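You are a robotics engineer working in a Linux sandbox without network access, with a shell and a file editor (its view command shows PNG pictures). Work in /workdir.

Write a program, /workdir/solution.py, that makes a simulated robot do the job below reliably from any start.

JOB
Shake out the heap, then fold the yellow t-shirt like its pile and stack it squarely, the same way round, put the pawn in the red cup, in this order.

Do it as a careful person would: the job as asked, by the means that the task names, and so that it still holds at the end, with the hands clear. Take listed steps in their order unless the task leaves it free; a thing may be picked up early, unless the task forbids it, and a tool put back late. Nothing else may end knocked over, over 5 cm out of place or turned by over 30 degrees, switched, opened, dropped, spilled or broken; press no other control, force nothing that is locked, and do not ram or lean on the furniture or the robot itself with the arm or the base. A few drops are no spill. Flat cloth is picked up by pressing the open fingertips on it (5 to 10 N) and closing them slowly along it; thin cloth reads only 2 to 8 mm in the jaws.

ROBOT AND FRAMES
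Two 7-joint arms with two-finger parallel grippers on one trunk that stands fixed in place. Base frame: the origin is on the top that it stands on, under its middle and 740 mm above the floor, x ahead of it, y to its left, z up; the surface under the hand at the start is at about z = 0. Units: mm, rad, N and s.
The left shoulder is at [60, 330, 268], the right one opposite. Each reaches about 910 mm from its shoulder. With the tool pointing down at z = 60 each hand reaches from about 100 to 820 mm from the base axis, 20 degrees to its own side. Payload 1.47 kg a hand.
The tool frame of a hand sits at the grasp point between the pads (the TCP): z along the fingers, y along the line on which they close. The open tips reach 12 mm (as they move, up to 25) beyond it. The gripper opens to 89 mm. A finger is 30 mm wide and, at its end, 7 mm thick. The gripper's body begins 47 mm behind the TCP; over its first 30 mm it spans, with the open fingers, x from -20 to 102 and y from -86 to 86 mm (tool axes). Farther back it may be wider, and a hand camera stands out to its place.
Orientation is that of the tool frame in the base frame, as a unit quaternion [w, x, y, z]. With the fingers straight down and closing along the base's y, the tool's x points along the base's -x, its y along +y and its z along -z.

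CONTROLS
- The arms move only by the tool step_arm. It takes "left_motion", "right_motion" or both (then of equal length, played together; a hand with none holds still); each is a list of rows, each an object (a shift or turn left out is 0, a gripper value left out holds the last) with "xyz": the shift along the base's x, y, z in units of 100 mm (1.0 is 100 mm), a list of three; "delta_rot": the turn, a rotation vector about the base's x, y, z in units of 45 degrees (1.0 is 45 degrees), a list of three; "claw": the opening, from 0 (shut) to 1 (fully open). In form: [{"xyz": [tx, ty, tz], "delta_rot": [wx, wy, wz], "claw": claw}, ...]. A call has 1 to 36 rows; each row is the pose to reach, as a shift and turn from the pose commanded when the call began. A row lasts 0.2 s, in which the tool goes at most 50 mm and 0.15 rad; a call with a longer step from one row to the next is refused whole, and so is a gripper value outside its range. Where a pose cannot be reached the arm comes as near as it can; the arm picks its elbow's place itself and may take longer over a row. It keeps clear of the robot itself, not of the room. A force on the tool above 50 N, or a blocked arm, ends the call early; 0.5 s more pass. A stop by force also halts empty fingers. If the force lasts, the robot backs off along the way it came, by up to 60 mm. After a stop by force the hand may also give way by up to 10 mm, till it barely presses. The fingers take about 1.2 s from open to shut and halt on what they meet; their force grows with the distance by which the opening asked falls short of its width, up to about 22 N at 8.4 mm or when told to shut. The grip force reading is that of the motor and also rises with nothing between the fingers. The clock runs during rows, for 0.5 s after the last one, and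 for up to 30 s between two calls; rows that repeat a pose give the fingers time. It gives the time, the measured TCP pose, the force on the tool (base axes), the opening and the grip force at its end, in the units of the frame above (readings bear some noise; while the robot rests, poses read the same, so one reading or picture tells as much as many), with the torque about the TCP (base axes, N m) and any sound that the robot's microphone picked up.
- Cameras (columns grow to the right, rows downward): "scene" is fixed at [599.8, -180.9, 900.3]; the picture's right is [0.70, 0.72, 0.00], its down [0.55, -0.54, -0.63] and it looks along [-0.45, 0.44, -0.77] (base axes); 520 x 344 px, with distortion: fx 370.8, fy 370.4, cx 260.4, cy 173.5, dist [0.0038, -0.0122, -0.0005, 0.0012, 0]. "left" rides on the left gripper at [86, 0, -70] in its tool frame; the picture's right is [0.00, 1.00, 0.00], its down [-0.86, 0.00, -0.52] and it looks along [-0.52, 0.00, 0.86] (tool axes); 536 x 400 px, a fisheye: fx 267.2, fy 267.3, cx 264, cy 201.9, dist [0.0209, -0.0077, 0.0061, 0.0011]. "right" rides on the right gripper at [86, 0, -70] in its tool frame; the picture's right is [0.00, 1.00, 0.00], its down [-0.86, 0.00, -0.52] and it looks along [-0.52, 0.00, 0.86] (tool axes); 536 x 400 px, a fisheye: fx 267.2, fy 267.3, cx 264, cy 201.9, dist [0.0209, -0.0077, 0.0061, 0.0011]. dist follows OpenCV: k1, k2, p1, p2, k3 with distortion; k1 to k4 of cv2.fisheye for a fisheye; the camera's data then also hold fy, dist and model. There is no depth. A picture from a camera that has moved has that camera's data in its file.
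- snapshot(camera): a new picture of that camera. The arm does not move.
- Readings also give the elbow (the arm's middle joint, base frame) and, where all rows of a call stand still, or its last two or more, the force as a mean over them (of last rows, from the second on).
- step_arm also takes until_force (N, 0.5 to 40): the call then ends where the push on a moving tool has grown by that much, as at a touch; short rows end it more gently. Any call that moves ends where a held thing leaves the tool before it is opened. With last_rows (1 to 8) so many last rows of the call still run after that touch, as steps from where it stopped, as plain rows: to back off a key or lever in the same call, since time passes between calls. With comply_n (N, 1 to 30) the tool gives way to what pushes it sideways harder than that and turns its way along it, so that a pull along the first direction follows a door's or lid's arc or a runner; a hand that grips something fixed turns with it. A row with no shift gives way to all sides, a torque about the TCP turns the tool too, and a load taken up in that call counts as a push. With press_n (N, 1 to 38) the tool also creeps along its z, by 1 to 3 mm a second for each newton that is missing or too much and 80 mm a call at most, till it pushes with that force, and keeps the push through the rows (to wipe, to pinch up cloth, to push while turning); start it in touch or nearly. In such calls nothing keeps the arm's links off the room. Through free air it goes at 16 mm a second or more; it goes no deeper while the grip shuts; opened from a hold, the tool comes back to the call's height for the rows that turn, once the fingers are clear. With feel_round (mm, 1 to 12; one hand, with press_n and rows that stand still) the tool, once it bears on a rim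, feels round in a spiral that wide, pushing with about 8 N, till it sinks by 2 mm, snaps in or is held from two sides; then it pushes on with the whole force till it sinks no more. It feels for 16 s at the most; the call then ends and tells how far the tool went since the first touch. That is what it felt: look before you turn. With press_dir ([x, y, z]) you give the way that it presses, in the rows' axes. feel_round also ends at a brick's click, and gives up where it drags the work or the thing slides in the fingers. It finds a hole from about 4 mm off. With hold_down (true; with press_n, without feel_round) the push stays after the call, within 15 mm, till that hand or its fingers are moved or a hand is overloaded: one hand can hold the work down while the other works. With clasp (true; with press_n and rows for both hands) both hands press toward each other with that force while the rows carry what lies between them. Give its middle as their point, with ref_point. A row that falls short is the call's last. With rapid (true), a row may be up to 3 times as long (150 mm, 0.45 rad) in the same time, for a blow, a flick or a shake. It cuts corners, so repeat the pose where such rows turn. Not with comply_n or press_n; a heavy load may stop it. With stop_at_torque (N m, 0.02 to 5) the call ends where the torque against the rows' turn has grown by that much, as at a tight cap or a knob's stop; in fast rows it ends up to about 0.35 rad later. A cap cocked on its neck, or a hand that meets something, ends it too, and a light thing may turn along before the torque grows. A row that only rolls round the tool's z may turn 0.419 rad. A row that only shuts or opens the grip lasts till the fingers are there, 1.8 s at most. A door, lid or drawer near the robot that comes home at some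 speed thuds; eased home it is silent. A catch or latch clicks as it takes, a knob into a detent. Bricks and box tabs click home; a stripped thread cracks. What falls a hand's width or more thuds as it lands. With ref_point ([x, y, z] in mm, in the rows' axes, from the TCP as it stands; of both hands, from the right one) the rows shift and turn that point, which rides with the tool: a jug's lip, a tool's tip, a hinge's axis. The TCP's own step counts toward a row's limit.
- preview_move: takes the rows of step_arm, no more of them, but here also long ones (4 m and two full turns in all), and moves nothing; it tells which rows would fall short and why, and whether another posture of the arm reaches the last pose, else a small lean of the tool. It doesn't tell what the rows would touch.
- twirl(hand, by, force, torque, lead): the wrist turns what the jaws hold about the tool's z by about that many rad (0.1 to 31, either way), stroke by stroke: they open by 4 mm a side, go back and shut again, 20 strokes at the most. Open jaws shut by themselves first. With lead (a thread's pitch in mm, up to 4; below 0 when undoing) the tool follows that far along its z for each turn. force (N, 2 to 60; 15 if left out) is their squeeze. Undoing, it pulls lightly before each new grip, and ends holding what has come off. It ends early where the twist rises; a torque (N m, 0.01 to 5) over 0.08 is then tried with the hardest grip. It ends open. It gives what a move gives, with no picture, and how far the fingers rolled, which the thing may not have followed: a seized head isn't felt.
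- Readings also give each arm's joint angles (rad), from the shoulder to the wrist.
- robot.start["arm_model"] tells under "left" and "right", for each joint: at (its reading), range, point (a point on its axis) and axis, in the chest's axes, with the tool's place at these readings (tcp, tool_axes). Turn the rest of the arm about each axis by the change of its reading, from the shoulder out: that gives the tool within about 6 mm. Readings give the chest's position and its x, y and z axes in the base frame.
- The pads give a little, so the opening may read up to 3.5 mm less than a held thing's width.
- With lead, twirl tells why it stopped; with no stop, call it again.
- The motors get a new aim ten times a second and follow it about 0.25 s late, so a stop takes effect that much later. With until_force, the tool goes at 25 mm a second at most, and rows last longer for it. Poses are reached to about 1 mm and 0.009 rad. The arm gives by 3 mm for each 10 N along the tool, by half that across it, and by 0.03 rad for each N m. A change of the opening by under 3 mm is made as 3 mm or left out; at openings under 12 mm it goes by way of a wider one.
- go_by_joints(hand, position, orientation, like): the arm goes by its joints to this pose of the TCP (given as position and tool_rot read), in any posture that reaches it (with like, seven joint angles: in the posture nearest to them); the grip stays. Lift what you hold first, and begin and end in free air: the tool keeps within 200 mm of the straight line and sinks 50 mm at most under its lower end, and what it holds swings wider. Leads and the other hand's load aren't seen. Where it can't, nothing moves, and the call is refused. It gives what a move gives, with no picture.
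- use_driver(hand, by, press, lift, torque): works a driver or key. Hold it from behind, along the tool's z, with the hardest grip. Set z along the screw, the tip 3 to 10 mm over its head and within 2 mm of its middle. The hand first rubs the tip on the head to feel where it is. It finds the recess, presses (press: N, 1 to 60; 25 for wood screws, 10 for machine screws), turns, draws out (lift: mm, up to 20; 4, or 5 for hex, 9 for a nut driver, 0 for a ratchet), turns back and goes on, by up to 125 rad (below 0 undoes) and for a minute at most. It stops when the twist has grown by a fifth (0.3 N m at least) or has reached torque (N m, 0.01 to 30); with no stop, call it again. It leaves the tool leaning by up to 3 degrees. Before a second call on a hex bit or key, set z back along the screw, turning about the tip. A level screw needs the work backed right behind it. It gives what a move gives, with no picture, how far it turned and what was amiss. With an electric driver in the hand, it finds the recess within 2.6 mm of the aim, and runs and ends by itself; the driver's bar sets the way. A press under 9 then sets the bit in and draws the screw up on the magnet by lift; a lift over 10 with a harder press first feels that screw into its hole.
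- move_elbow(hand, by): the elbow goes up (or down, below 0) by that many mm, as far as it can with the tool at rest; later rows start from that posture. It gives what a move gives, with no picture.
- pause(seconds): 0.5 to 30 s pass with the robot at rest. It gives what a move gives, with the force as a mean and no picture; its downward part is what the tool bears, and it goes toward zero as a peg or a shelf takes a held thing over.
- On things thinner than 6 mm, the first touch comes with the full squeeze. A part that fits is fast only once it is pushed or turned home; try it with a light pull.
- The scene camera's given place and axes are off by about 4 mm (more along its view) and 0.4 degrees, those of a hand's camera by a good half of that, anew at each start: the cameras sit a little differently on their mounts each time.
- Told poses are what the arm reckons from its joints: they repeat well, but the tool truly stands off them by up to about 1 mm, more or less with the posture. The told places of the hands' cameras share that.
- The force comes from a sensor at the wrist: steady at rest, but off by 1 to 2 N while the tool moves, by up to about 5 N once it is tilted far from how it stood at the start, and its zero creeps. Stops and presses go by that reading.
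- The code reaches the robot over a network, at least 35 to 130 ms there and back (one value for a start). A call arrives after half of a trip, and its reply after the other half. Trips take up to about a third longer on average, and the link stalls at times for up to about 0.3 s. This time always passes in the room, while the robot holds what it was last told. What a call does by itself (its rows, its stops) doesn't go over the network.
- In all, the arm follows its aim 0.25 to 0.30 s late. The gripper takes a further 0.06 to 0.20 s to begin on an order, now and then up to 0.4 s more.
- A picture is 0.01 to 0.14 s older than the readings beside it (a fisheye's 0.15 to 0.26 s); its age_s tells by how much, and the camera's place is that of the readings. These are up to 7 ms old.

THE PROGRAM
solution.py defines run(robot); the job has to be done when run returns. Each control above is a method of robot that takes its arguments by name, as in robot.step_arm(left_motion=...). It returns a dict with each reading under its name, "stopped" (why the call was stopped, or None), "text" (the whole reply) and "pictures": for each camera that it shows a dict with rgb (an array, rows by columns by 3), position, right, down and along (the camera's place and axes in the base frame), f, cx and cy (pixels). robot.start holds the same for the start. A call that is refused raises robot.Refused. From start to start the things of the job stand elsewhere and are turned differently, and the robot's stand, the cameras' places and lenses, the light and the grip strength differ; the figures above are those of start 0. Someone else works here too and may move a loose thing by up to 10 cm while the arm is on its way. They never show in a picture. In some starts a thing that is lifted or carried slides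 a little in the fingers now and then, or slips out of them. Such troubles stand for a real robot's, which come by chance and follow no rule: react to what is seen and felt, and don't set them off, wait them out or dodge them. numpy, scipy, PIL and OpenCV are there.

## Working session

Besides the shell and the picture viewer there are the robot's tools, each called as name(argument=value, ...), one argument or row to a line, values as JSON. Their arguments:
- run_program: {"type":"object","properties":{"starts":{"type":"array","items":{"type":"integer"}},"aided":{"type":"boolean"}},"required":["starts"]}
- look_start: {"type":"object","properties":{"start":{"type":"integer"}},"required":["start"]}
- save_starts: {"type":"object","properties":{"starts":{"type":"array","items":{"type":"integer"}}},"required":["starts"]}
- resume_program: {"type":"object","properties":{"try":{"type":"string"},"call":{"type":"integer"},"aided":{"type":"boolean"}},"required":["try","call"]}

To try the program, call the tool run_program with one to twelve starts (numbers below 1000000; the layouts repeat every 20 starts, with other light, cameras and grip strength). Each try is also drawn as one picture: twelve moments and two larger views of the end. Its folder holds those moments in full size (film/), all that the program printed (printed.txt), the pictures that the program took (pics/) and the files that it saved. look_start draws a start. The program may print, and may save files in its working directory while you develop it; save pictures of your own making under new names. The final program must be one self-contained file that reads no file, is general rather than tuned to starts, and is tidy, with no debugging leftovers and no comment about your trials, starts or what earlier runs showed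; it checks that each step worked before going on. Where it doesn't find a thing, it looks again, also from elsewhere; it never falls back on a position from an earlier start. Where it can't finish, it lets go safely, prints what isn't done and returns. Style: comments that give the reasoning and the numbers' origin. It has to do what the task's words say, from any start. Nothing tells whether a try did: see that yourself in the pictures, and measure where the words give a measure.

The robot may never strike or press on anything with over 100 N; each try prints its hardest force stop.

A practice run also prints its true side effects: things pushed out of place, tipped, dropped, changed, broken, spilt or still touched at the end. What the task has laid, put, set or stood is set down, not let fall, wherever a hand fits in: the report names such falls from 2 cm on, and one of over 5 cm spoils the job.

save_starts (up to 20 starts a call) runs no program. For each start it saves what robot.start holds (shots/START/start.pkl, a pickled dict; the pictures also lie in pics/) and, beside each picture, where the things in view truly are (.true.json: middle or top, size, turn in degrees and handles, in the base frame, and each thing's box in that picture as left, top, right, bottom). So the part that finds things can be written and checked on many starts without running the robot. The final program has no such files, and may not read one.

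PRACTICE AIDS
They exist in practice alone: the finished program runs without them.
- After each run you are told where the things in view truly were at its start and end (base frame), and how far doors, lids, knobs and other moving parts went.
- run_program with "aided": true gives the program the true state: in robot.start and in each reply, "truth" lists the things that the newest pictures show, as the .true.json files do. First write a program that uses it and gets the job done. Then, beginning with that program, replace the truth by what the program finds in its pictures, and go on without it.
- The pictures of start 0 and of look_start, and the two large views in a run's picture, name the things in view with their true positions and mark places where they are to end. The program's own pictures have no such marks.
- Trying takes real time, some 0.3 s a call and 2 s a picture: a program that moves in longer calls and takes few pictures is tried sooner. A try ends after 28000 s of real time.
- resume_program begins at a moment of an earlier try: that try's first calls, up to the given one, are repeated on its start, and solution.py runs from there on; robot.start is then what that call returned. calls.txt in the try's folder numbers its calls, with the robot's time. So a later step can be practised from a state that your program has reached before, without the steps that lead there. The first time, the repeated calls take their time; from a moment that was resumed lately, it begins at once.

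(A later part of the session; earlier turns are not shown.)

```bash
cd /workdir; wc -l src/*; cat src/v3.py; cat src/a_motion.py
```

```text
  348 src/a_motion.py
  304 src/b_vision.py
  748 src/c_job.py
   11 src/v1.py
    2 src/v2.py
    2 src/v3.py
  111 src/x1.py
   22 src/x2.py
 1548 total
V=dict(shirt=1,pawn=0,limit=230,cuff=25,hemz=400,pause=2,drag=0,order=0,hemv=60,hemin=0,slv=255,s1=10,s2=5,z1=18,z2=30,sweep=15,up=8,arcstep=22,tol=14,short=10,ahead=24,toe=0,half=60,depth=40,curl=16,pull=5)
VARIANTS={1:dict(hemv=40),2:dict(toe=20),3:dict(order=1),4:dict(order=1,hemv=40,ahead=35),5:dict(slv=275,hemv=40),6:dict(order=1,toe=20,short=0),9:dict(slv=275,drag=15),10:dict(toe=20,hemv=40,ahead=35),18:dict(order=1,slv=275,short=0),19:dict(s1=5,s2=0)}
"""Shake out the heap, fold the yellow t-shirt like its pile, stack it, and put the pawn in the red cup.

The shirt is hung by a tip to find its corners, spread face down with two hands, folded at both
sides and then in half, and turned over as it is laid on the pile. Each step is checked by the
jaws' opening and by a picture; a step that fails is repeated, or the shirt is spread anew.
Lengths are in mm, angles in degrees and forces in N.
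"""
import time

import cv2
import numpy as np
from scipy import ndimage, optimize
from scipy.spatial.transform import Rotation
import json  #DBG
T0 = time.time()  #DBG
def log(*a):  #DBG
    with open('log.txt', 'a') as f: print(*[np.round(x).astype(int).tolist() if isinstance(x, np.ndarray) else round(float(x), 2) if isinstance(x, (float, np.floating)) else x for x in a], file=f)  #DBG

HANDS = ('left', 'right')
SIDE = {'left': 1, 'right': -1}

# The gripper, from its data sheet.
WIDE = 89.0         # full opening
TIP = 24.5          # how far the shut fingertips reach beyond the TCP
FINGER = 15.0       # half a finger's width
EYE = np.array([86.0, 0.0, -70.0 - TIP])    # the hand's camera, in tool axes from the fingertips
# The arm, from robot.start["arm_model"].
UPPER_ARM, FOREARM = 298.0, 351.0
WRIST_BACK, WRIST_ASIDE = 247.0, 76.0   # where joint 6 sits, from the TCP
STRETCH = (180.0, 635.0)                # shoulder to joint 6, with a reserve at both ends
ARM_SIDE = 115.0                        # how far the elbow and the forearm stand out to the side
# Outer points of the hand's camera, body and wrist, in tool axes from the fingertips.
HULL = np.array([[104, 0, -85], [104, 0, -115], [-65, 0, -125], [-65, 0, -165], [0, 62, -75],
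                 [0, -62, -75], [0, 50, -270], [0, -50, -270], [50, 0, -270], [-50, 0, -270]], float)


class Setback(Exception):
    """A step did not work; the caller lets go and tries again."""


# ---------------------------------------------------------------- plane geometry

def unit(angle):
    return np.array([np.cos(np.radians(angle)), np.sin(np.radians(angle))])


def heading(vector):
    return float(np.degrees(np.arctan2(vector[1], vector[0])))


def norm(vector):
    return float(np.linalg.norm(vector))


def wrap(angle, half=180.0):
    return (angle + half) % (2 * half) - half


def cheapest(options):
    return min(options, key=lambda option: option[0])


class Frame:
    """Axes on the table: v runs along `angle`, u to the left of it."""

    def __init__(self, origin, angle):
        self.origin, self.angle = np.array(origin[:2], float), float(angle)
        self.u, self.v = unit(angle + 90), unit(angle)

    def at(self, u, v):
        return self.origin + np.multiply.outer(u, self.u) + np.multiply.outer(v, self.v)

    def local(self, points):
        offset = np.asarray(points)[..., :2] - self.origin
        return np.stack([offset @ self.u, offset @ self.v], -1)


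# ---------------------------------------------------------------- poses
# A pose is [x, y, z, yaw, lean x, lean y]: the place of the shut fingertips, the way in which the
# camera stands out (the jaws close across it), and how far the fingers point away from plumb.

def pose(xy, z, yaw, lean=(0.0, 0.0)):
    return np.array([xy[0], xy[1], z, yaw, lean[0], lean[1]], float)


def shifted(p, by=(0.0, 0.0), up=0.0):
    return p + [by[0], by[1], up, 0, 0, 0]


def placed(p, xy=None, z=None):
    return pose(p if xy is None else xy, p[2] if z is None else z, p[3], p[4:])


def leaning(p):
    return Rotation.from_rotvec([p[5], -p[4], 0], degrees=True)


def rotation(p):
    return leaning(p) * Rotation.from_euler('xz', [180, p[3]], degrees=True)


def tcp(p):
    return p[:3] - TIP * rotation(p).apply([0, 0, 1])


def backed(p, by):
    """Drawn back along the fingers."""
    return np.r_[p[:3] - rotation(p).apply([0, 0, by]), p[3:]]


def peering(p, height):
    """Turned like p, with the thing at its place and that height 190 mm from the camera, clear of the fingers."""
    return np.r_[[*p[:2], height] - rotation(p).apply([40, 0, 90]), p[3:]]


def in_turn(*stations):
    """Turn a series of {hand: pose} into {hand: series of poses}."""
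    return {hand: [station[hand] for station in stations] for hand in stations[0]}


class Arms:
    """Moves the hands through fingertip poses and keeps the latest reading."""

    def __init__(self, robot):
        self.robot, self.reading = robot, robot.start
        self.shoulder = {hand: np.add(robot.start['chest position'], robot.start['arm_model'][hand]['point'][0])
                         for hand in HANDS}
        self.opening = {hand: self.reading[hand + '_opening'] for hand in HANDS}
        self.wall = np.inf      # x of the wall beyond the table, once it has been seen
        # A pale wall to the left can't be told from the table, so the arms keep to where the left
        # one stands at the start, and later to where things are seen to stand.
        self.free_y = max(self.shoulder['left'][1] + ARM_SIDE + 10, self.reading['left_position'][1] + 60)
        self.n = 0; self.truth = robot.start.get('truth')  #DBG

    def note(self, tag, hands=HANDS):  #DBG
        l = self.reading; self.n += 1  #DBG
        import sys; tag = tag or next(f.f_code.co_name for f in (sys._getframe(k) for k in range(2, 9)) if f.f_code.co_name not in ('go', 'play', 'swing', 'by_joints', 'note', '<genexpr>'))  #DBG
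        log(f"[{self.n}] t={l['time_s']:.1f} r={time.time()-T0:.0f} {tag}", *[f"{h[0].upper()}{self.now(h).round().astype(int).tolist()} F{np.round(l[h+'_contact_force']).astype(int).tolist()} o={l[h+'_opening']} q={np.round(l[h+'_joint angles'],1).tolist()}" for h in hands], f"ey={l['left_elbow'][1]:.0f}" if l['left_elbow'][1] > 365 else '', ('STOP ' + l['stopped'][:110]) if l['stopped'] else '', *['NOTE ' + x[:170] for x in l['text'].split('\n') if any(k in x for k in ('short', 'sound', 'hardest press', 'reach', 'clear'))])  #DBG
    def now(self, hand):
        w, x, y, z = self.reading[hand + '_tool_rot']
        tool = Rotation.from_quat([x, y, z, w])
        along = tool.apply([0, 0, 1])
        tips = self.reading[hand + '_position'] + TIP * along
        p = pose(tips, tips[2], 0, np.degrees(np.arccos(np.clip(-along[2], -1, 1))) * unit(heading(along)))
        # The joints tell which full turn the wrist is on, so that it is never wound into its stop.
        joints = self.reading[hand + '_joint angles']
        rough = -SIDE[hand] * np.degrees(joints[0] + joints[2] - joints[6])
        p[3] = rough + wrap(heading((leaning(p).inv() * tool).apply([1, 0, 0])) - rough)
        return p

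    def gap(self, hand):
        return self.reading[hand + '_opening']

    def force(self, hand):
        return np.array(self.reading[hand + '_contact_force'])

    def azimuth(self, hand, point):
        return heading(point[:2] - self.shoulder[hand][:2])

    def excess(self, hand, p):
        """By how many mm and degrees a pose breaks each limit: two of the room, then those of the arm."""
        tool = rotation(p)
        top = p[:3] - (WRIST_BACK + TIP) * tool.apply([0, 0, 1])
        azimuth = self.azimuth(hand, top)
        wrist = top - WRIST_ASIDE * leaning(p).apply([*unit(azimuth), 0]) - self.shoulder[hand]
        stretch = norm(wrist)
        bend = (UPPER_ARM ** 2 + stretch ** 2 - FOREARM ** 2) / (2 * UPPER_ARM * stretch)
        rise = np.arctan2(wrist[2], norm(wrist[:2])) + np.arccos(np.clip(bend, -1, 1))
        elbow, (ahead, aside) = UPPER_ARM * np.cos(rise), unit(azimuth)
        far, left = (p[:3] + tool.apply(HULL)).max(0)[:2]
        arm_left = self.shoulder[hand][1] + max(elbow * aside, wrist[1]) + ARM_SIDE * abs(ahead)
        return (far - (self.wall - 12), max(left, arm_left) - self.free_y,
                stretch - STRETCH[1], STRETCH[0] - stretch,
                abs(p[3] - azimuth) - 155,      # joint 7 ends at 175
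                # A left elbow that leans back swings out to the left as the arm turns to the right.
                -elbow - 45 if hand == 'left' and azimuth < 0 else 0)

    def strain(self, hand, p):
        return sum(max(0.0, amount) for amount in self.excess(hand, p))

    def check_room(self, hand, p):
        """Refuse a pose that uses up the whole margin to a wall."""
        if max(self.excess(hand, p)[:2]) > max(12, 2 + max(self.excess(hand, self.now(hand))[:2])):
            log('ROOM', hand, p, np.array(self.excess(hand, p)))  #DBG
            raise Setback('a wall is in the way')

    def eased(self, poses, along=None):
        """Add to all of {hand: pose} the least common lean (along one way, if given) that fits."""
        ways = [unit(angle) for angle in range(0, 360, 30)] if along is None else [along, -along]
        best = (np.inf, poses)
        for amount in range(0, 56, 4):
            if amount >= best[0]:
                break
            for way in ways:
                trial = {hand: p + [0, 0, 0, 0, *(amount * way)] for hand, p in poses.items()}
                cost = amount + 3 * sum(self.strain(hand, p) for hand, p in trial.items())
                if cost < best[0]:
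                    best = (cost, trial)
        if best[0] > 70: log('STRAIN', best[0], *best[1].values())  #DBG
        return best[1]

    def stance(self, hand, points, closing):
        """The cost and pose of a hand at the first point, jaws along `closing`, that reaches them all.

        It leans only about the closing line, so that both fingertips meet the table together.
        """
        azimuth = self.azimuth(hand, points[0])
        options = []
        for yaw in (azimuth + wrap(closing + quarter - azimuth) for quarter in (90, -90)):
            for lean in range(-40, 51, 5):
                poses = [pose(point, 0, yaw, lean * unit(yaw)) for point in points]
                cost = abs(lean) + 0.1 * abs(yaw - azimuth) + 3 * sum(self.strain(hand, p) for p in poses)
                options.append((cost, poses[0]))
        return cheapest(options)

    def vantage(self, hand, xy, height):
        """A pose whose camera looks down on xy from that height, or from as near it as it can.

        With a lean of 14 degrees toward the camera, plumb lies in the middle of the picture's
        clear part; the picture's long side is best laid along y.
        """
        outward = unit(self.azimuth(hand, np.asarray(xy)))
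        options = []
        for yaw in range(-180, 181, 20):
            for lean in (14, 2, 26):
                for aside in (0, 50, 100, 150, -50):
                    p = pose((0, 0), 0, yaw, lean * unit(yaw))
                    p[:3] = [*(xy + aside * outward), height] - rotation(p).apply(EYE)
                    cost = 3 * self.strain(hand, p) + 0.2 * abs(yaw) + abs(lean - 14) + 0.5 * abs(aside)
                    options.append((cost, p))
        return cheapest(options)[1]

    def row(self, hand, p):
        start = self.now(hand)
        turn = rotation(p) * rotation(start).inv()
        return {'xyz': ((tcp(p) - tcp(start)) / 100).tolist(),
                'delta_rot': (turn.as_rotvec(degrees=True) / 45).tolist(),
                'claw': float(np.clip(self.opening[hand] / WIDE, 0, 1))}

    def reaches(self, hand, poses):
        """Whether the robot itself finds the way through these poses clear of its own parts."""
        reply = self.robot.preview_move(**{hand + '_motion': [self.row(hand, p) for p in poses]})
        self.n += 1; log(f'[{self.n}] preview', reply['text'][:130])  #DBG
        return 'fall short' not in reply['text']

    def play(self, paths, **options):
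        """Run {hand: [(pose, opening or None), ...]} row by row, 36 rows to a call."""
        count, done = len(next(iter(paths.values()))), 0
        while done < count:
            batch = {hand: path[done:done + 36] for hand, path in paths.items()}
            holding = [hand for hand in paths if self.opening[hand] == 0]
            motions = {}
            for hand, path in batch.items():
                motions[hand + '_motion'] = rows = []
                for p, opening in path:
                    if opening is not None:
                        self.opening[hand] = opening
                    rows.append(self.row(hand, p))
            self.reading = self.robot.step_arm(**motions, **options)
            self.note('', paths)  #DBG
            stopped = self.reading['stopped']
            if not stopped:
                if any(norm(self.now(hand)[:3] - path[-1][0][:3]) > 30 for hand, path in batch.items()):
                    raise Setback('the arms cannot get there')
                done += 36
            elif 'until_force' in options:
                return
            elif 'left the tool' in stopped and not any(self.opening[hand] == 0 for hand in holding):
                # Cloth that drops off open fingers ends the call too: go on from the nearest row.
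                misses = sum(np.linalg.norm([p - self.now(hand) for p, _ in path], axis=1)
                             for hand, path in batch.items())
                done += int(np.argmin(misses)) + 1
            else:
                raise Setback(stopped)

    def go(self, goals, step=45.0, turn=8.0, opening=None, hold=0, **options):
        """Move in straight lines through {hand: pose or list of poses}.

        `step` (mm) and `turn` limit a row, a little under the robot's 50 mm and 0.15 rad; `step`
        and `opening` may also be lists, with one value for each leg.
        """
        goals = {hand: goal if isinstance(goal, list) else [goal] for hand, goal in goals.items()}
        here = {hand: self.now(hand) for hand in goals}
        paths = {hand: [] for hand in goals}
        for leg in range(len(next(iter(goals.values())))):
            leg_step = step[leg] if isinstance(step, list) else step
            leg_opening = opening[leg] if isinstance(opening, list) else opening
            ways = {hand: goals[hand][leg] - here[hand] for hand in goals}
            rows = max(1, *(int(np.ceil(max(norm(way[:3]) / leg_step, norm(way[3:]) / turn)))
                            for way in ways.values()))
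            for hand, way in ways.items():
                self.check_room(hand, goals[hand][leg])
                paths[hand] += [(here[hand] + way * (row + 1) / rows, leg_opening) for row in range(rows)]
                here[hand] = goals[hand][leg]
        self.play({hand: path + path[-1:] * hold for hand, path in paths.items()}, **options)

    def swing(self, hand, p):
        """Go through free air by the joints, which also puts the elbow back straight up.

        The hand then goes round the shoulder and bulges by up to a tenth of its way; where that
        would take it to the wall, it goes by a point farther in.
        """
        self.check_room(hand, p)
        here, foot = self.now(hand), self.shoulder[hand][:2]
        polar = np.array([[norm(q[:2] - foot), self.azimuth(hand, q)] for q in (here, p)])
        nearness = []
        for part in np.linspace(0, 1, 11):
            radius, azimuth = polar[0] + part * (polar[1] - polar[0])
            radius += 0.35 * part * (1 - part) * norm(p[:3] - here[:3])
            nearness.append(self.excess(hand, placed(here + part * (p - here), foot + radius * unit(azimuth)))[0])
        bulge = max(nearness) - max(0, nearness[0], nearness[-1])
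        if bulge > 2:
            self.by_joints(hand, shifted((here + p) / 2, (-70 - bulge, 0)))
        self.by_joints(hand, p)

    def by_joints(self, hand, p):
        azimuth = self.azimuth(hand, p)
        radius = norm(tcp(p)[:2] - self.shoulder[hand][:2])
        pitch = (radius - 480) / 300 + (330 - p[2]) / 500   # rough; it only picks the posture
        mirror = -SIDE[hand]
        like = [mirror * np.radians(azimuth), pitch, 0, 2.0, 0, 1.2, mirror * np.radians(azimuth - p[3])]
        x, y, z, w = rotation(p).as_quat()
        try:
            self.reading = self.robot.go_by_joints(hand=hand, position=tcp(p).tolist(),
                                                   orientation=[w, x, y, z], like=like)
        except self.robot.Refused as refusal:
            log('REFUSED', refusal)  #DBG
            return self.go({hand: p})
        self.note('swing', [hand])  #DBG
        if self.reading['stopped']:
            raise Setback(self.reading['stopped'])

    def rise(self, z, hands=HANDS):
        """Take empty hands straight up to z at least, and open them wide for the cameras."""
        goals = {hand: placed(self.now(hand), z=max(z, self.now(hand)[2])) for hand in hands
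                 if self.now(hand)[2] < z - 10 or self.opening[hand] < WIDE - 3}
        if goals:
            self.go(goals, opening=WIDE)

    def picture(self, hand, name=None):
        time.sleep(0.3)     # a picture is up to 0.26 s old, and has to show the arm at rest
        reply = self.robot.snapshot(camera=hand)
        self.n += 1; p = reply['pictures'][hand]; self.truth = reply.get('truth'); t = next((t for t in self.truth or [] if t['name'] == 'yellow t-shirt'), None)  #DBG
        import sys; name = name or next(f.f_code.co_name for f in (sys._getframe(k) for k in range(1, 9)) if f.f_code.co_name not in ('look', 'view', 'look_at_shirt', 'picture', '<genexpr>'))  #DBG
        log(f'[{self.n}] snap', hand, name, {k: np.round(t[k]).astype(int).tolist() if k != 'lies_open' else t[k] for k in ('own_corners', 'neck', 'top_z', 'lies_open')} if t else '')  #DBG
        cv2.imwrite(f'v{self.n:03d}_{name}.png', p['rgb'][:, :, ::-1])  #DBG
        json.dump({**{k: (v.tolist() if isinstance(v, np.ndarray) else v) for k, v in p.items() if k != 'rgb'}, 'truth': t, 'all': self.truth}, open(f'v{self.n:03d}_{name}.json', 'w'))  #DBG
        return reply['pictures'][hand]
```

```bash
cd /workdir; cat src/c_job.py | head -c 29000
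```

```text
# ---------------------------------------------------------------- the job

# The left hand waits high up, so that the right one can work under it.
PARK = {'left': pose((520, 335), 470, 0, (30, 0)), 'right': pose((430, -400), 300, 0)}
READY = {'left': pose((400, 325), 200, 0), 'right': pose((330, 130), 200, 60)}     # on the way to the pawn
CLEAR = 120.0       # height at which the hands travel: over the cup, and over the pile with the shirt on it
HELD = 1.5          # two layers of cloth read 2 mm in the jaws, one layer or none less than this
GRIP_U = 62.0       # two hands hold the folded shirt this far from its middle, just within its edges
APART = 12.0        # hands that close together lean apart by this much, or their bodies would meet


class Job:
    def __init__(self, robot):
        self.arms = Arms(robot)
        self.pile = self.pile_size = self.pile_top = None
        self.lane = None        # y of the free stretch of table on which the shirt is worked
        self.on_pile = False    # whether the shirt may have been left on the pile
        self.picks = 0          # how often it was picked up by one point; each time takes another

    # ------------------------------------------------------------ looking

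    def park(self, hand):
        if norm(self.arms.now(hand)[:3] - PARK[hand][:3]) > 40:
            self.arms.swing(hand, PARK[hand])

    def make_room(self, hand):
        """Lift both hands off the work and park the other one."""
        self.arms.rise(CLEAR)
        self.park(HANDS[hand == 'left'])

    def look(self, xy, height, plane=4.0, hand=None, name=None):
        hand = hand or ('left' if xy[1] > 180 else 'right')
        self.make_room(hand)
        self.arms.swing(hand, self.arms.vantage(hand, xy, height))
        return View(self.arms.picture(hand, name), plane)

    def cloth_in(self, view):
        """The loose shirt: the largest patch of its yellow apart from the pile."""
        corners = box_corners(self.pile, self.pile_size / 2 + 16)    # the pile's shirts lie a little askew
        pile = hull_region(np.vstack([corners, view.cast(corners, self.pile_top)]))
        cloth = morph(view.yellow | view.teal, cv2.MORPH_CLOSE, 8) & ~pile & (GRID[..., 0] < self.arms.wall - 4)
        found = [patch for patch in blobs(morph(cloth, cv2.MORPH_OPEN, 6), 5000) if view.is_cloth(patch)]
        return ndimage.binary_fill_holes(found[0]) if found else None

    def find_shirt(self, xy=None, height=480, plane=4.0, name=None):
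        """A view that shows the whole shirt from above, and the shirt in it."""
        x = self.arms.wall - 240
        spots = [(x, self.lane), (x, self.lane - 250), (x, self.lane + 250), (250, self.lane)]
        spots = spots if xy is None else [xy] + spots
        for _ in range(len(spots) + 2):
            spot = spots.pop(0)
            view = self.look(spot, height, plane, name=name)
            shirt = self.cloth_in(view)
            if shirt is not None:
                aside = norm(GRID[shirt].mean(0) - spot)
                if aside < 25 or aside < 100 and view.shows_all(shirt):
                    return view, shirt
                spots.insert(0, GRID[shirt].mean(0))
            if not spots:
                break
            height = 480
        raise Setback('the shirt is nowhere to be seen')

    def survey(self):
        """Find the wall, the pile and the stretch of table that has room for the flat shirt."""
        arms = self.arms
        left = arms.now('left')
        if left[1] > 340:   # it may begin close to a wall, so it is drawn in before it turns
            arms.go({'left': placed(left, (max(left[0], 330), left[1] - 110))})
        arms.swing('right', arms.vantage('right', (500, -220), 520))
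        wide = View(arms.picture('right'))
        arms.wall = far_wall(wide)
        # Until it is measured, the pile's height is a guess that only steers the camera.
        self.pile_top = 40.0
        glimpse = folded_in(View(wide.picture, self.pile_top))[1]
        self.find_pile(None if glimpse is None else glimpse.origin)
        taken = morph(wide.seen & ~wide.pale & ~morph(wide.yellow, cv2.MORPH_DILATE, 30), cv2.MORPH_OPEN, 20)
        taken |= hull_region(box_corners(self.pile, self.pile_size / 2 + 8))
        room = outside_by(taken & (GRID[..., 0] < arms.wall - 30))
        outline = np.vstack([along_edges(BODY), along_edges(SLEEVES)])

        def crowding(y):
            # 30 mm all round; of equally free lanes, the one in which both arms work at ease.
            gaps = sample(room, Frame((arms.wall - LENGTH - 30, y), 0).at(*outline.T))
            return max(0.0, 30 - gaps.min()) + 0.05 * abs(y + 150)

        self.lane = float(min(range(-330, 101, 5), key=crowding))
        log('wall', arms.wall, 'lane', self.lane, crowding(self.lane))  #DBG

    def find_pile(self, xy):
        """Measure the pile from straight above, and the first time also its height."""
        arms = self.arms
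        spots = [(330, 120), (330, 300), (220, 0), (450, -50), (300, -300)]
        spots = spots if xy is None else [xy] + spots
        for _ in range(10):
            spot = spots.pop(0)
            hand = 'left' if spot[1] > 180 else 'right'
            above = self.look(spot, 380, self.pile_top, hand, name='pile')
            cloth, kite = folded_in(above)
            if kite is not None:
                if norm(kite.origin - spot) < 50:
                    break
                spots.insert(0, kite.origin)
            if not spots:
                raise Setback('the pile of yellow t-shirts is nowhere to be seen')
        else:
            raise Setback('the pile of yellow t-shirts cannot be measured')
        if self.pile is None:
            # A second picture with the hand merely shifted: the error in the camera's mount cancels.
            arms.go({hand: shifted(arms.now(hand), (0, -110))})
            aside = View(arms.picture(hand), self.pile_top)
            again = folded_in(aside)[1]
            if again is None:
                raise Setback('the pile of yellow t-shirts cannot be measured')
            self.pile_top = float(np.clip(height_from([(aside, again.origin), (above, kite.origin)]), 15, 120))
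            cloth, better = folded_in(View(above.picture, self.pile_top))
            kite = better or kite
        self.pile, self.pile_size = fit_folded(cloth, kite)
        arms.free_y = max(arms.free_y, box_corners(self.pile, self.pile_size / 2)[:, 1].max())
        log('pile', self.pile.origin, self.pile.angle, self.pile_size, self.pile_top, 'kite', kite.origin, kite.angle, *[(np.round(t['centre']).astype(int).tolist(), t['yaw'] + 90) for t in self.arms.truth or [] if t['name'].startswith('folded y')][:1])  #DBG

    # ------------------------------------------------------------ gripping cloth

    def pinch(self, grips, opening=30.0, press=7.0, floor=4.0, curl=0.0):
        """Pinch up the cloth's edge with each of {hand: (pose, inward)}; tell whether all hold.

        The inner finger presses on the cloth at the pose and stays there, while the outer one
        sweeps the edge up against it. `curl` tips the hand further inward as it shuts, which keeps
        the outer finger on the table when the inner one rests on many layers.
        """
        arms = self.arms
        starts = {}
        for hand, (p, inward) in grips.items():
            tilt, sideways = np.sin(np.radians([abs(p[4:] @ inward), norm(p[4:] - inward * (p[4:] @ inward))]))
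            starts[hand] = placed(p, p[:2] - inward * opening / 2,
                                  floor + 0.8 * FINGER * sideways + (opening / 2 + 7) * tilt)
            arms.swing(hand, placed(starts[hand], z=floor + CLEAR))
        arms.go({hand: [shifted(p, up=10), p] for hand, p in starts.items()}, step=[35, 10], opening=opening)
        if any(norm(arms.now(hand)[:2] - p[:2]) > 10 for hand, p in starts.items()):
            raise Setback('the cloth is out of reach')
        if curl:
            arms.go({hand: arms.now(hand) for hand in grips}, hold=2, press_n=press)
        paths = {}
        for hand, (p, inward) in grips.items():
            sink = opening / 2 * np.sin(np.radians(p[4:] @ inward))
            stroke = np.r_[inward * opening / 2, -sink, 0, curl * inward]
            # The press goes no deeper while the jaws shut, so the first rows give it time.
            gaps = [opening] * (0 if curl else 2) + [*np.linspace(opening, 13, int(opening / 9)), 0, 0]
            paths[hand] = [(arms.now(hand) + stroke * (1 - gap / opening), gap) for gap in gaps]
        arms.play(paths, press_n=press)
        if any(arms.gap(hand) > 10 for hand in grips):    # a row that fell short ended the call
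            arms.go({hand: arms.now(hand) for hand in grips}, opening=0, hold=1)
        return all(arms.gap(hand) > HELD for hand in grips)

    def pinch_edge(self, grips_at, floor=4.0):
        """Pinch with the grips that a function gives for a depth; if any is empty, go deeper and harder."""
        for depth, press, curl in ((22, 7, 0), (32, 9, 10)):
            grips = grips_at(depth)
            if self.pinch(grips, depth + 8, press, floor, curl):
                return depth
            self.release({hand: -inward for hand, (_, inward) in grips.items()}, sweep=8)
            self.arms.rise(CLEAR, list(grips))
        raise Setback('the cloth could not be pinched')

    def pinch_tip(self, hand, tip, inward):
        """Pinch a tip of the cloth, a little aslant if the wall or the arm's reach asks for it."""
        options = []
        for turn in (0, 20, -20, 40, -40):
            cost, p = self.arms.stance(hand, [tip + 15 * inward], heading(inward) + turn)
            options.append((cost + abs(turn), p, unit(heading(inward) + turn)))
        _, p, way = cheapest(options)
        self.pinch_edge(lambda depth: {hand: (placed(p, tip + depth * inward), way)})

    def release(self, ways, sweep=20.0, up=3.0):
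        """Open {hand: way} and stroke the pinched edge flat along that way, then back off upward."""
        goals = {}
        for hand, way in ways.items():
            p = self.arms.now(hand)
            # A hand tilted along its jaws lifts as it opens, so that the lower finger does not dig in.
            lift = 15 * np.sin(np.radians(abs(p[4:] @ way)))
            goals[hand] = [shifted(p, up=lift), shifted(p, sweep * way, up + 2 * lift),
                           shifted(p, 0.6 * sweep * way, 60 + 2 * lift)]
        self.arms.go(goals, step=[10, 12, 40], opening=30)

    def check_held(self, hands):
        if any(self.arms.gap(hand) < 0.8 for hand in hands):
            raise Setback('the shirt slipped out of the fingers')

    def shake(self, hands):
        """Three brisk bobs of 70 mm down from where the hands stand, which loosen the folds."""
        high = {hand: self.arms.now(hand) for hand in hands}
        self.arms.play({hand: [(shifted(p, up=-70), None), (p, None)] * 3 + [(p, None)] * 2
                        for hand, p in high.items()}, rapid=True)
        self.check_held(hands)

    def put_down(self):
        """After a setback: lay whatever cloth is held on the free table, and lift the hands off."""
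        arms = self.arms
        holding = [hand for hand in HANDS if arms.opening[hand] == 0 and arms.gap(hand) > 0.5]
        try:
            arms.rise(CLEAR, [hand for hand in HANDS if hand not in holding])
            if holding and (self.on_pile or max(arms.now(hand)[2] for hand in holding) > 60):
                if len(holding) == 1:
                    self.park(HANDS[holding[0] == 'left'])
                way = np.array([arms.wall - 200, self.lane]) - np.mean([arms.now(hand)[:2] for hand in holding], 0)
                high = {hand: placed(arms.now(hand), z=max(250, arms.now(hand)[2])) for hand in holding}
                over = {hand: shifted(p, way) for hand, p in high.items()}
                down = {hand: placed(p, z=30) for hand, p in over.items()}
                arms.go(in_turn(*map(arms.eased, (high, over, down))), step=35)
                self.on_pile = False
        except Setback as setback:
            log('put_down', setback)  #DBG
            pass    # the hands still have to open
        arms.go({hand: arms.now(hand) for hand in HANDS}, opening=40, hold=2)
        arms.rise(CLEAR)

    # ------------------------------------------------------------ shaking out and spreading

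    def both(self, x, z, half, yaws):
        """The hands to either side of the lane, leaning in toward the cloth between them."""
        return self.arms.eased({hand: pose((x, self.lane + SIDE[hand] * half), z, yaws[hand], (0, -15 * SIDE[hand]))
                                for hand in HANDS}, unit(0))

    def hang_taut(self, z, half, most, step, yaws):
        """Lift the shirt by both hands, pull it taut and shake it; returns half the hands' distance."""
        arms = self.arms
        x = arms.wall - 250
        arms.go(in_turn({hand: shifted(arms.now(hand), up=80) for hand in HANDS}, self.both(x, z, half, yaws)), hold=2)
        self.check_held(HANDS)
        slack = arms.force('right')[1] - arms.force('left')[1]
        # Step by step, because the force reads true only at rest; 2 N in the cloth is taut.
        while half < most:
            half += step
            arms.go(self.both(x, z, half, yaws), hold=1)
            self.check_held(HANDS)
            if arms.force('right')[1] - arms.force('left')[1] - slack > 4:
                half -= 0.8 * step
                arms.go(self.both(x, z, half, yaws))
                break
        log('half', half)  #DBG
        self.shake(HANDS)
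        return half

    def pick_up(self, shirt):
        """Take the shirt by one point with the right hand.

        A cuff serves best, then any tip. Every third time it is the top layer in the middle, which
        parts two layers that would be pinched together at their edges.
        """
        cuffs = [(edge.at(V['cuff'], 0), edge.v) for edge, _, flaws in straight_edges(shirt, CUFF, 25)[:1] if flaws < 10]
        tips = cuffs + tips_of(shirt)[:2] * 2
        turn, self.picks = self.picks % 3, self.picks + 1
        log('pick', turn, *[t[0] for t in tips[:3]])  #DBG
        if turn < 2:
            self.pinch_tip('right', *tips[turn])
        else:
            self.pinch_top(GRID.reshape(-1, 2)[np.argmin(outside_by(shirt))], 8)

    def pinch_top(self, xy, floor):
        self.make_room('right')
        p = self.arms.stance('right', [xy], 90)[1]
        if not self.pinch({'right': (p, unit(90))}, opening=45, floor=floor):
            raise Setback('the cloth could not be pinched')

    def draw_out(self):
        """Shake the shirt from the right hand and lay it across the lane, still holding it.

        What hangs lowest from any point is a corner or a sleeve. Returns that end and its distance.
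        """
        arms = self.arms
        x, yaw = arms.wall - 155, np.clip(arms.now('right')[3], -90, 110)
        hang = arms.eased({'right': pose((x - 50, self.lane + 50), 520, yaw)})
        arms.go(in_turn({'right': shifted(arms.now('right'), up=150)}, hang))
        self.on_pile = False
        self.shake(['right'])
        # The longest way across the shirt is 430 mm: at that height the lowest end meets the table.
        arms.go(in_turn(arms.eased({'right': pose((x, self.lane + 175), 430, yaw)}),
                        arms.eased({'right': pose((x, self.lane - 240), 15, yaw)})), step=[45, 40])
        self.check_held(['right'])
        arms.swing('left', arms.vantage('left', (x - 30, self.lane + 120), 380))
        rope = self.cloth_in(View(arms.picture('left', 'rope')))
        if rope is None:
            raise Setback('the shirt is not where it was laid')
        grip = arms.now('right')[:2]
        end, inward = farthest(rope, lambda points: np.linalg.norm(points - grip, axis=1))
        log('rope', end, inward * 100, norm(end - grip))  #DBG
        return end, inward, norm(end - grip)

    def lay_by_ends(self):
        """From one grip of the right hand to two tips that lie far apart, and a lay by these."""
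        end, inward, length = self.draw_out()
        if length < 335:    # it was not held by a tip, but this end is one
            self.release({'right': unit(-90)})
            self.make_room('right')
            self.pinch_tip('right', end, inward)
            end, inward, length = self.draw_out()
        self.pinch_tip('left', end, inward)
        return self.lay_by_tips(length / 2 - 20)

    def lay_by_tips(self, half):
        """Hang the shirt by the two held tips and lay it down away from the robot."""
        arms = self.arms
        yaws = {'left': np.clip(arms.now('left')[3], -170, 70), 'right': np.clip(arms.now('right')[3], -110, 110)}
        half = self.hang_taut(410, half, 230, 9, yaws)
        # About 280 mm hang below the hands; coming down at 45 degrees lays them without slack.
        arms.go(in_turn(self.both(arms.wall - 400, 280, half, yaws), self.both(arms.wall - 110, 20, half, yaws)),
                step=[45, 40])
        self.check_held(HANDS)
        ends = [arms.now(hand)[:2] for hand in HANDS]
        self.release({hand: unit(90 * SIDE[hand]) for hand in HANDS})
        return ends

    def lay_by_sleeves(self, shirt, ends):
        """After a lay by a sleeve and the opposite hem corner, lay the shirt by both sleeves.

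        The other sleeve then lies farthest from the line between the two, and nearer to the corner.
        """
        apex = farthest(shirt, lambda points: -points[:, 0])
        side = 1 if norm(ends[0] - apex[0]) > norm(ends[1] - apex[0]) else -1
        sleeve = farthest(shirt, lambda points: side * points[:, 1] + 0.3 * points[:, 0])
        tips = dict(zip(HANDS, (sleeve, apex)[::side]))
        log('sleeves', tips['left'][0], tips['right'][0])  #DBG
        self.park('right')
        for hand in HANDS:
            self.pinch_tip(hand, *tips[hand])
        return self.lay_by_tips(max(150, norm(sleeve[0] - apex[0]) / 2 - 20))

    def take_hem(self, hem, span):
        """Pinch both hem corners; returns half their distance and the yaws for a hem across the lane."""
        arms = self.arms
        across = Frame(hem.origin, hem.angle if abs(hem.angle) < 115 else wrap(hem.angle + 180))
        half = min(span / 2 - 12, HALF_WIDTH - 16)
        # Both cameras stand out to the right, unless the right wrist cannot turn that far.
        facing = across.angle - 90 - arms.azimuth('right', across.at(-half, 0)) < -145
        yaws = {'left': -90, 'right': 90 if facing else -90}
        leans = {'left': -15 * facing * across.u, 'right': np.zeros(2)}

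        def grips_at(depth):
            return {hand: (arms.eased({hand: pose(across.at(SIDE[hand] * half, 0) + depth * hem.v, 0,
                                                  across.angle + yaws[hand], leans[hand])}, across.u)[hand], hem.v)
                    for hand in HANDS}

        self.park('right')
        self.pinch_edge(grips_at)
        return half, yaws

    def lay_by_hem(self, hem, span):
        """Hang the shirt by its hem corners and lay it toward the robot, with the collar at the wall."""
        arms = self.arms
        half, yaws = self.take_hem(hem, span)
        half = self.hang_taut(V['hemz'], half - 3, HALF_WIDTH - 17, 4, yaws)
        arms.go(self.both(arms.wall - 45, LENGTH + 5, half, yaws), hold=V['pause'])
        arms.go(self.both(arms.wall - 10 - LENGTH - V['drag'], 12, half, yaws), step=40)
        self.check_held(HANDS)
        self.release({hand: unit(180) for hand in HANDS})

    def lay_aside(self, hem, span):
        """Give the hem a quarter turn and lay it down, so that the hands can swap corners.

        The left hand leaves its corner near the robot, where the right one takes it next.
        """
        arms = self.arms
        half, yaws = self.take_hem(hem, span)

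        def station(y, z, angle):
            frame = Frame((arms.wall - 250, self.lane + y), angle)
            # The wrists lean apart, or the left one would meet the right forearm.
            return arms.eased({hand: pose(frame.at(SIDE[hand] * half, 0), z, angle + yaws[hand],
                                          -SIDE[hand] * (6 * frame.u + 10 * unit(90))) for hand in HANDS})

        # Straight down at first, which heaps up the rest; then the last 150 mm are laid flat.
        arms.go(in_turn({hand: shifted(arms.now(hand), up=80) for hand in HANDS}, station(0, 350, 0), station(0, 350, 40),
                        station(-15, 330, 80), station(-15, 160, 80), station(130, 12, 80)), step=40)
        self.check_held(HANDS)
        self.release({hand: unit(80) for hand in HANDS})

    def spread(self):
        """Shake the shirt out and leave it flat, face down, with the collar away from the robot."""
        ends, laid_by = None, []
        if self.on_pile:
            self.pinch_top(self.pile.origin, self.pile_top + 10)
            ends, laid_by = self.lay_by_ends(), ['tips']
        for _ in range(16):
            view, shirt = self.find_shirt(name='spread')
            body, misses = fit_outline(shirt, FLAT_OUTLINE)
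            hems = [edge[:2] for edge in straight_edges(shirt, 2 * HALF_WIDTH - 10, 26) if edge[2] < 15]
            face_up = area((view.teal | view.red) & shirt) > 150
            log('spread', laid_by[-3:], 'whole', body.origin, body.angle, misses.mean(), misses.max(), 'hem', *[(e[0].origin.round().tolist(), round(e[0].angle), round(e[1]), round(float(e[2]), 1)) for e in straight_edges(shirt, 276, 26)[:1]], 'area', area(shirt), 'print', area((view.teal | view.red) & shirt))  #DBG
            if laid_by[-1:] == ['hem'] and not face_up and misses.mean() < 4.8 and misses.max() < 26:
                return body, shirt
            if laid_by[-1:] == ['hem'] and face_up and misses.mean() < 9 and hems:
                self.lay_aside(*hems[0])
                laid_by.append('aside')
            elif hems and laid_by and laid_by[-3:] != ['hem'] * 3:
                self.lay_by_hem(*hems[0])
                laid_by.append('hem')
            elif laid_by[-1:] == ['tips'] and laid_by[-3:] != ['tips'] * 3:
                ends = self.lay_by_sleeves(shirt, ends)
                laid_by.append('tips')
            else:
                self.pick_up(shirt)
                ends, laid_by = self.lay_by_ends(), ['tips']
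            if self.arms.reading['time_s'] > V['limit']: raise Setback('time')  #DBG
        raise Setback('the shirt does not come to lie flat')

    # ------------------------------------------------------------ folding

    def fold_in(self, body, shirt, side, v, line, height=14.0):
        """Turn the edge of one side, taken at v, over the line at u = `line`, and let go at that height."""
        arms = self.arms
        inward = -side * body.u
        edge = side * extent(body, shirt, v=v, band=12)[side > 0]
        log('fold_in', side, v, 'edge', edge)  #DBG
        if edge < line + 22:
            return
        p = arms.stance('right', [body.at(side * edge, v), body.at(0, v)], heading(inward))[1]
        depth = self.pinch_edge(lambda depth: {'right': (placed(p, body.at(side * (edge - depth), v)), inward)})
        start = arms.now('right')
        first, last = side * body.local(start)[0], 2 * line - (edge - depth)
        radius = (first - last) / 2
        # Over an arc a little flatter than a half circle, so that the rest is never dragged.
        arc = [placed(start, body.at(side * (last + radius * (1 + np.cos(turn))), v),
                      6 + 0.9 * radius * np.sin(turn) + (height - 6) * turn / np.pi)
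               for turn in np.radians([35, 70, 105, 140, 180])]
        arms.go({'right': arc}, step=V['arcstep'])
        self.release({'right': inward}, sweep=V['sweep'] if v > 150 else 30, up=V['up'] if v > 150 else 3)

    def tighten(self, body, side, v, edge, excess):
        """Draw a flap further in where its fold bulges: a pinch from above takes only the flap."""
        arms = self.arms
        inward = -side * body.u
        p = arms.stance('right', [body.at(side * (edge - 32), v)], heading(inward))[1]
        log('tighten', side, v, edge, excess)  #DBG
        # The pinch itself takes in 14 mm.
        if self.pinch({'right': (p, inward)}, opening=24, press=4, floor=8) and excess > 16:
            arms.go({'right': shifted(arms.now('right'), inward * (excess - 14), 8)}, step=10)
        self.release({'right': inward}, sweep=4)

    def fold_sides(self, body, shirt):
        """Fold both sides onto the back, to the pile's width; returns the strip."""
        half = self.pile_size[0] / 2 + 6
        middle = body.at(0, LENGTH / 2)
        # The lower part first, which keeps the hem's corner clean. A fold is 7 mm round.
        if V['order']:  #DBG
            for side in (1, -1): self.fold_in(body, shirt, side, V['hemv'], half - V['hemin'])  #DBG
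            shirt = self.find_shirt(middle, 430, 8, 'side')[1]  #DBG
        for side, height, slack in ((1, V['z1'], V['s1']), (-1, V['z2'], V['s2'])):
            if not V['order']:
                self.fold_in(body, shirt, side, V['hemv'], half - V['hemin'])
                shirt = self.find_shirt(middle, 430, 8, 'side')[1]
            self.fold_in(body, shirt, side, V['slv'], half - slack, height)
        for _ in range(6):
            shirt = self.find_shirt(middle, 430, 8, 'strip')[1]
            places = [(side * extent(body, shirt, v=v, band=12)[side > 0], side, v)
                      for side in (1, -1) for v in range(30, 331, 20)]
            edge, side, v = max(places)
            log('strip', box_around(shirt, body.angle)[1], 'half', half, np.array([p[0] for p in places[:16]]), np.array([p[0] for p in places[16:]]), 'neck', body.local([t for t in self.arms.truth if t['name'] == 'yellow t-shirt'][0]['neck']) if self.arms.truth else '')  #DBG
            if edge < half + V['tol']:
                return shirt
            if edge > half + 30:
                self.fold_in(body, shirt, side, v, half - 7, height=24)
            else:
                self.tighten(body, side, v, edge, edge - half)
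        raise Setback('the sides do not stay folded')

    def pair(self, frame, v, z, tilt=0.0, half=GRIP_U, toe=0.0):
        """Both hands on a folded shirt, with the jaws along it and both cameras to the right."""
        return {hand: pose(frame.at(SIDE[hand] * half, v), z, frame.angle - 90 - SIDE[hand] * toe,
                           tilt * frame.v - SIDE[hand] * APART * frame.u) for hand in HANDS}

    def fold_up(self, body, shirt):
        """Carry the hem up to the shoulders; returns roughly where the folded shirt then lies."""
        arms = self.arms
        strip, size = box_around(shirt, body.angle)
        hem = {hand: extent(strip, shirt, u=SIDE[hand] * GRIP_U)[0] for hand in HANDS}
        depth = self.pinch_edge(lambda depth: {hand: (self.pair(strip, hem[hand] + depth, 0)[hand], strip.v)
                                               for hand in HANDS[::-1]}, floor=8)
        # The hem is to end just under the shoulders, 12 mm short of the collar's tips; what the
        # jaws hold falls forward as they open.
        goal = size[1] / 2 - 12 - V['short'] - (depth - 10)
        starts = {hand: arms.now(hand) for hand in HANDS}
        radius = {hand: (goal - strip.local(p)[1]) / 2 for hand, p in starts.items()}
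        # The fingers come to point ahead, which keeps the hands off the wall.
        arc = [arms.eased({hand: p + np.r_[strip.v * radius[hand] * (1 - np.cos(turn)),
                                           0.85 * radius[hand] * np.sin(turn) + 14 * turn / np.pi,
                                           0, V['ahead'] * strip.v * turn / np.pi]
                           for hand, p in starts.items()}, strip.v)
               for turn in np.radians([30, 60, 90, 120, 150, 180])]
        arms.go(in_turn(*arc), step=35)
        self.check_held(HANDS)
        self.release({hand: strip.v for hand in HANDS})
        return Frame(strip.at(0, LENGTH / 4), strip.angle)

    def measure_folded(self, guess, name=None):
        """The frame and outline of the folded shirt on the table, which must be of the pile's size."""
        shirt = self.find_shirt(guess.origin, 370, 12, name)[1]
        frame, size = box_around(shirt, guess.angle)
        log('packet', frame.origin, frame.angle, size, area(shirt) / size.prod())  #DBG
        # It gathers by about 10 mm across when it is carried.
        if np.abs(size - self.pile_size - [15, 5]).max() > 30 or area(shirt) < 0.78 * size.prod():
            raise Setback('the fold is not neat')
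        return frame, shirt

    # ------------------------------------------------------------ stacking

    def spin(self, folded):
        """Turn the folded shirt round on the table, so that both hands can reach its collar end.

        Two spread fingertips at 10 N take all layers along; much less slips, much more crumples.
        The shirt ends slanted, or the right wrist would be stretched straight as it scoops.
        """
        arms = self.arms
        to = n
```

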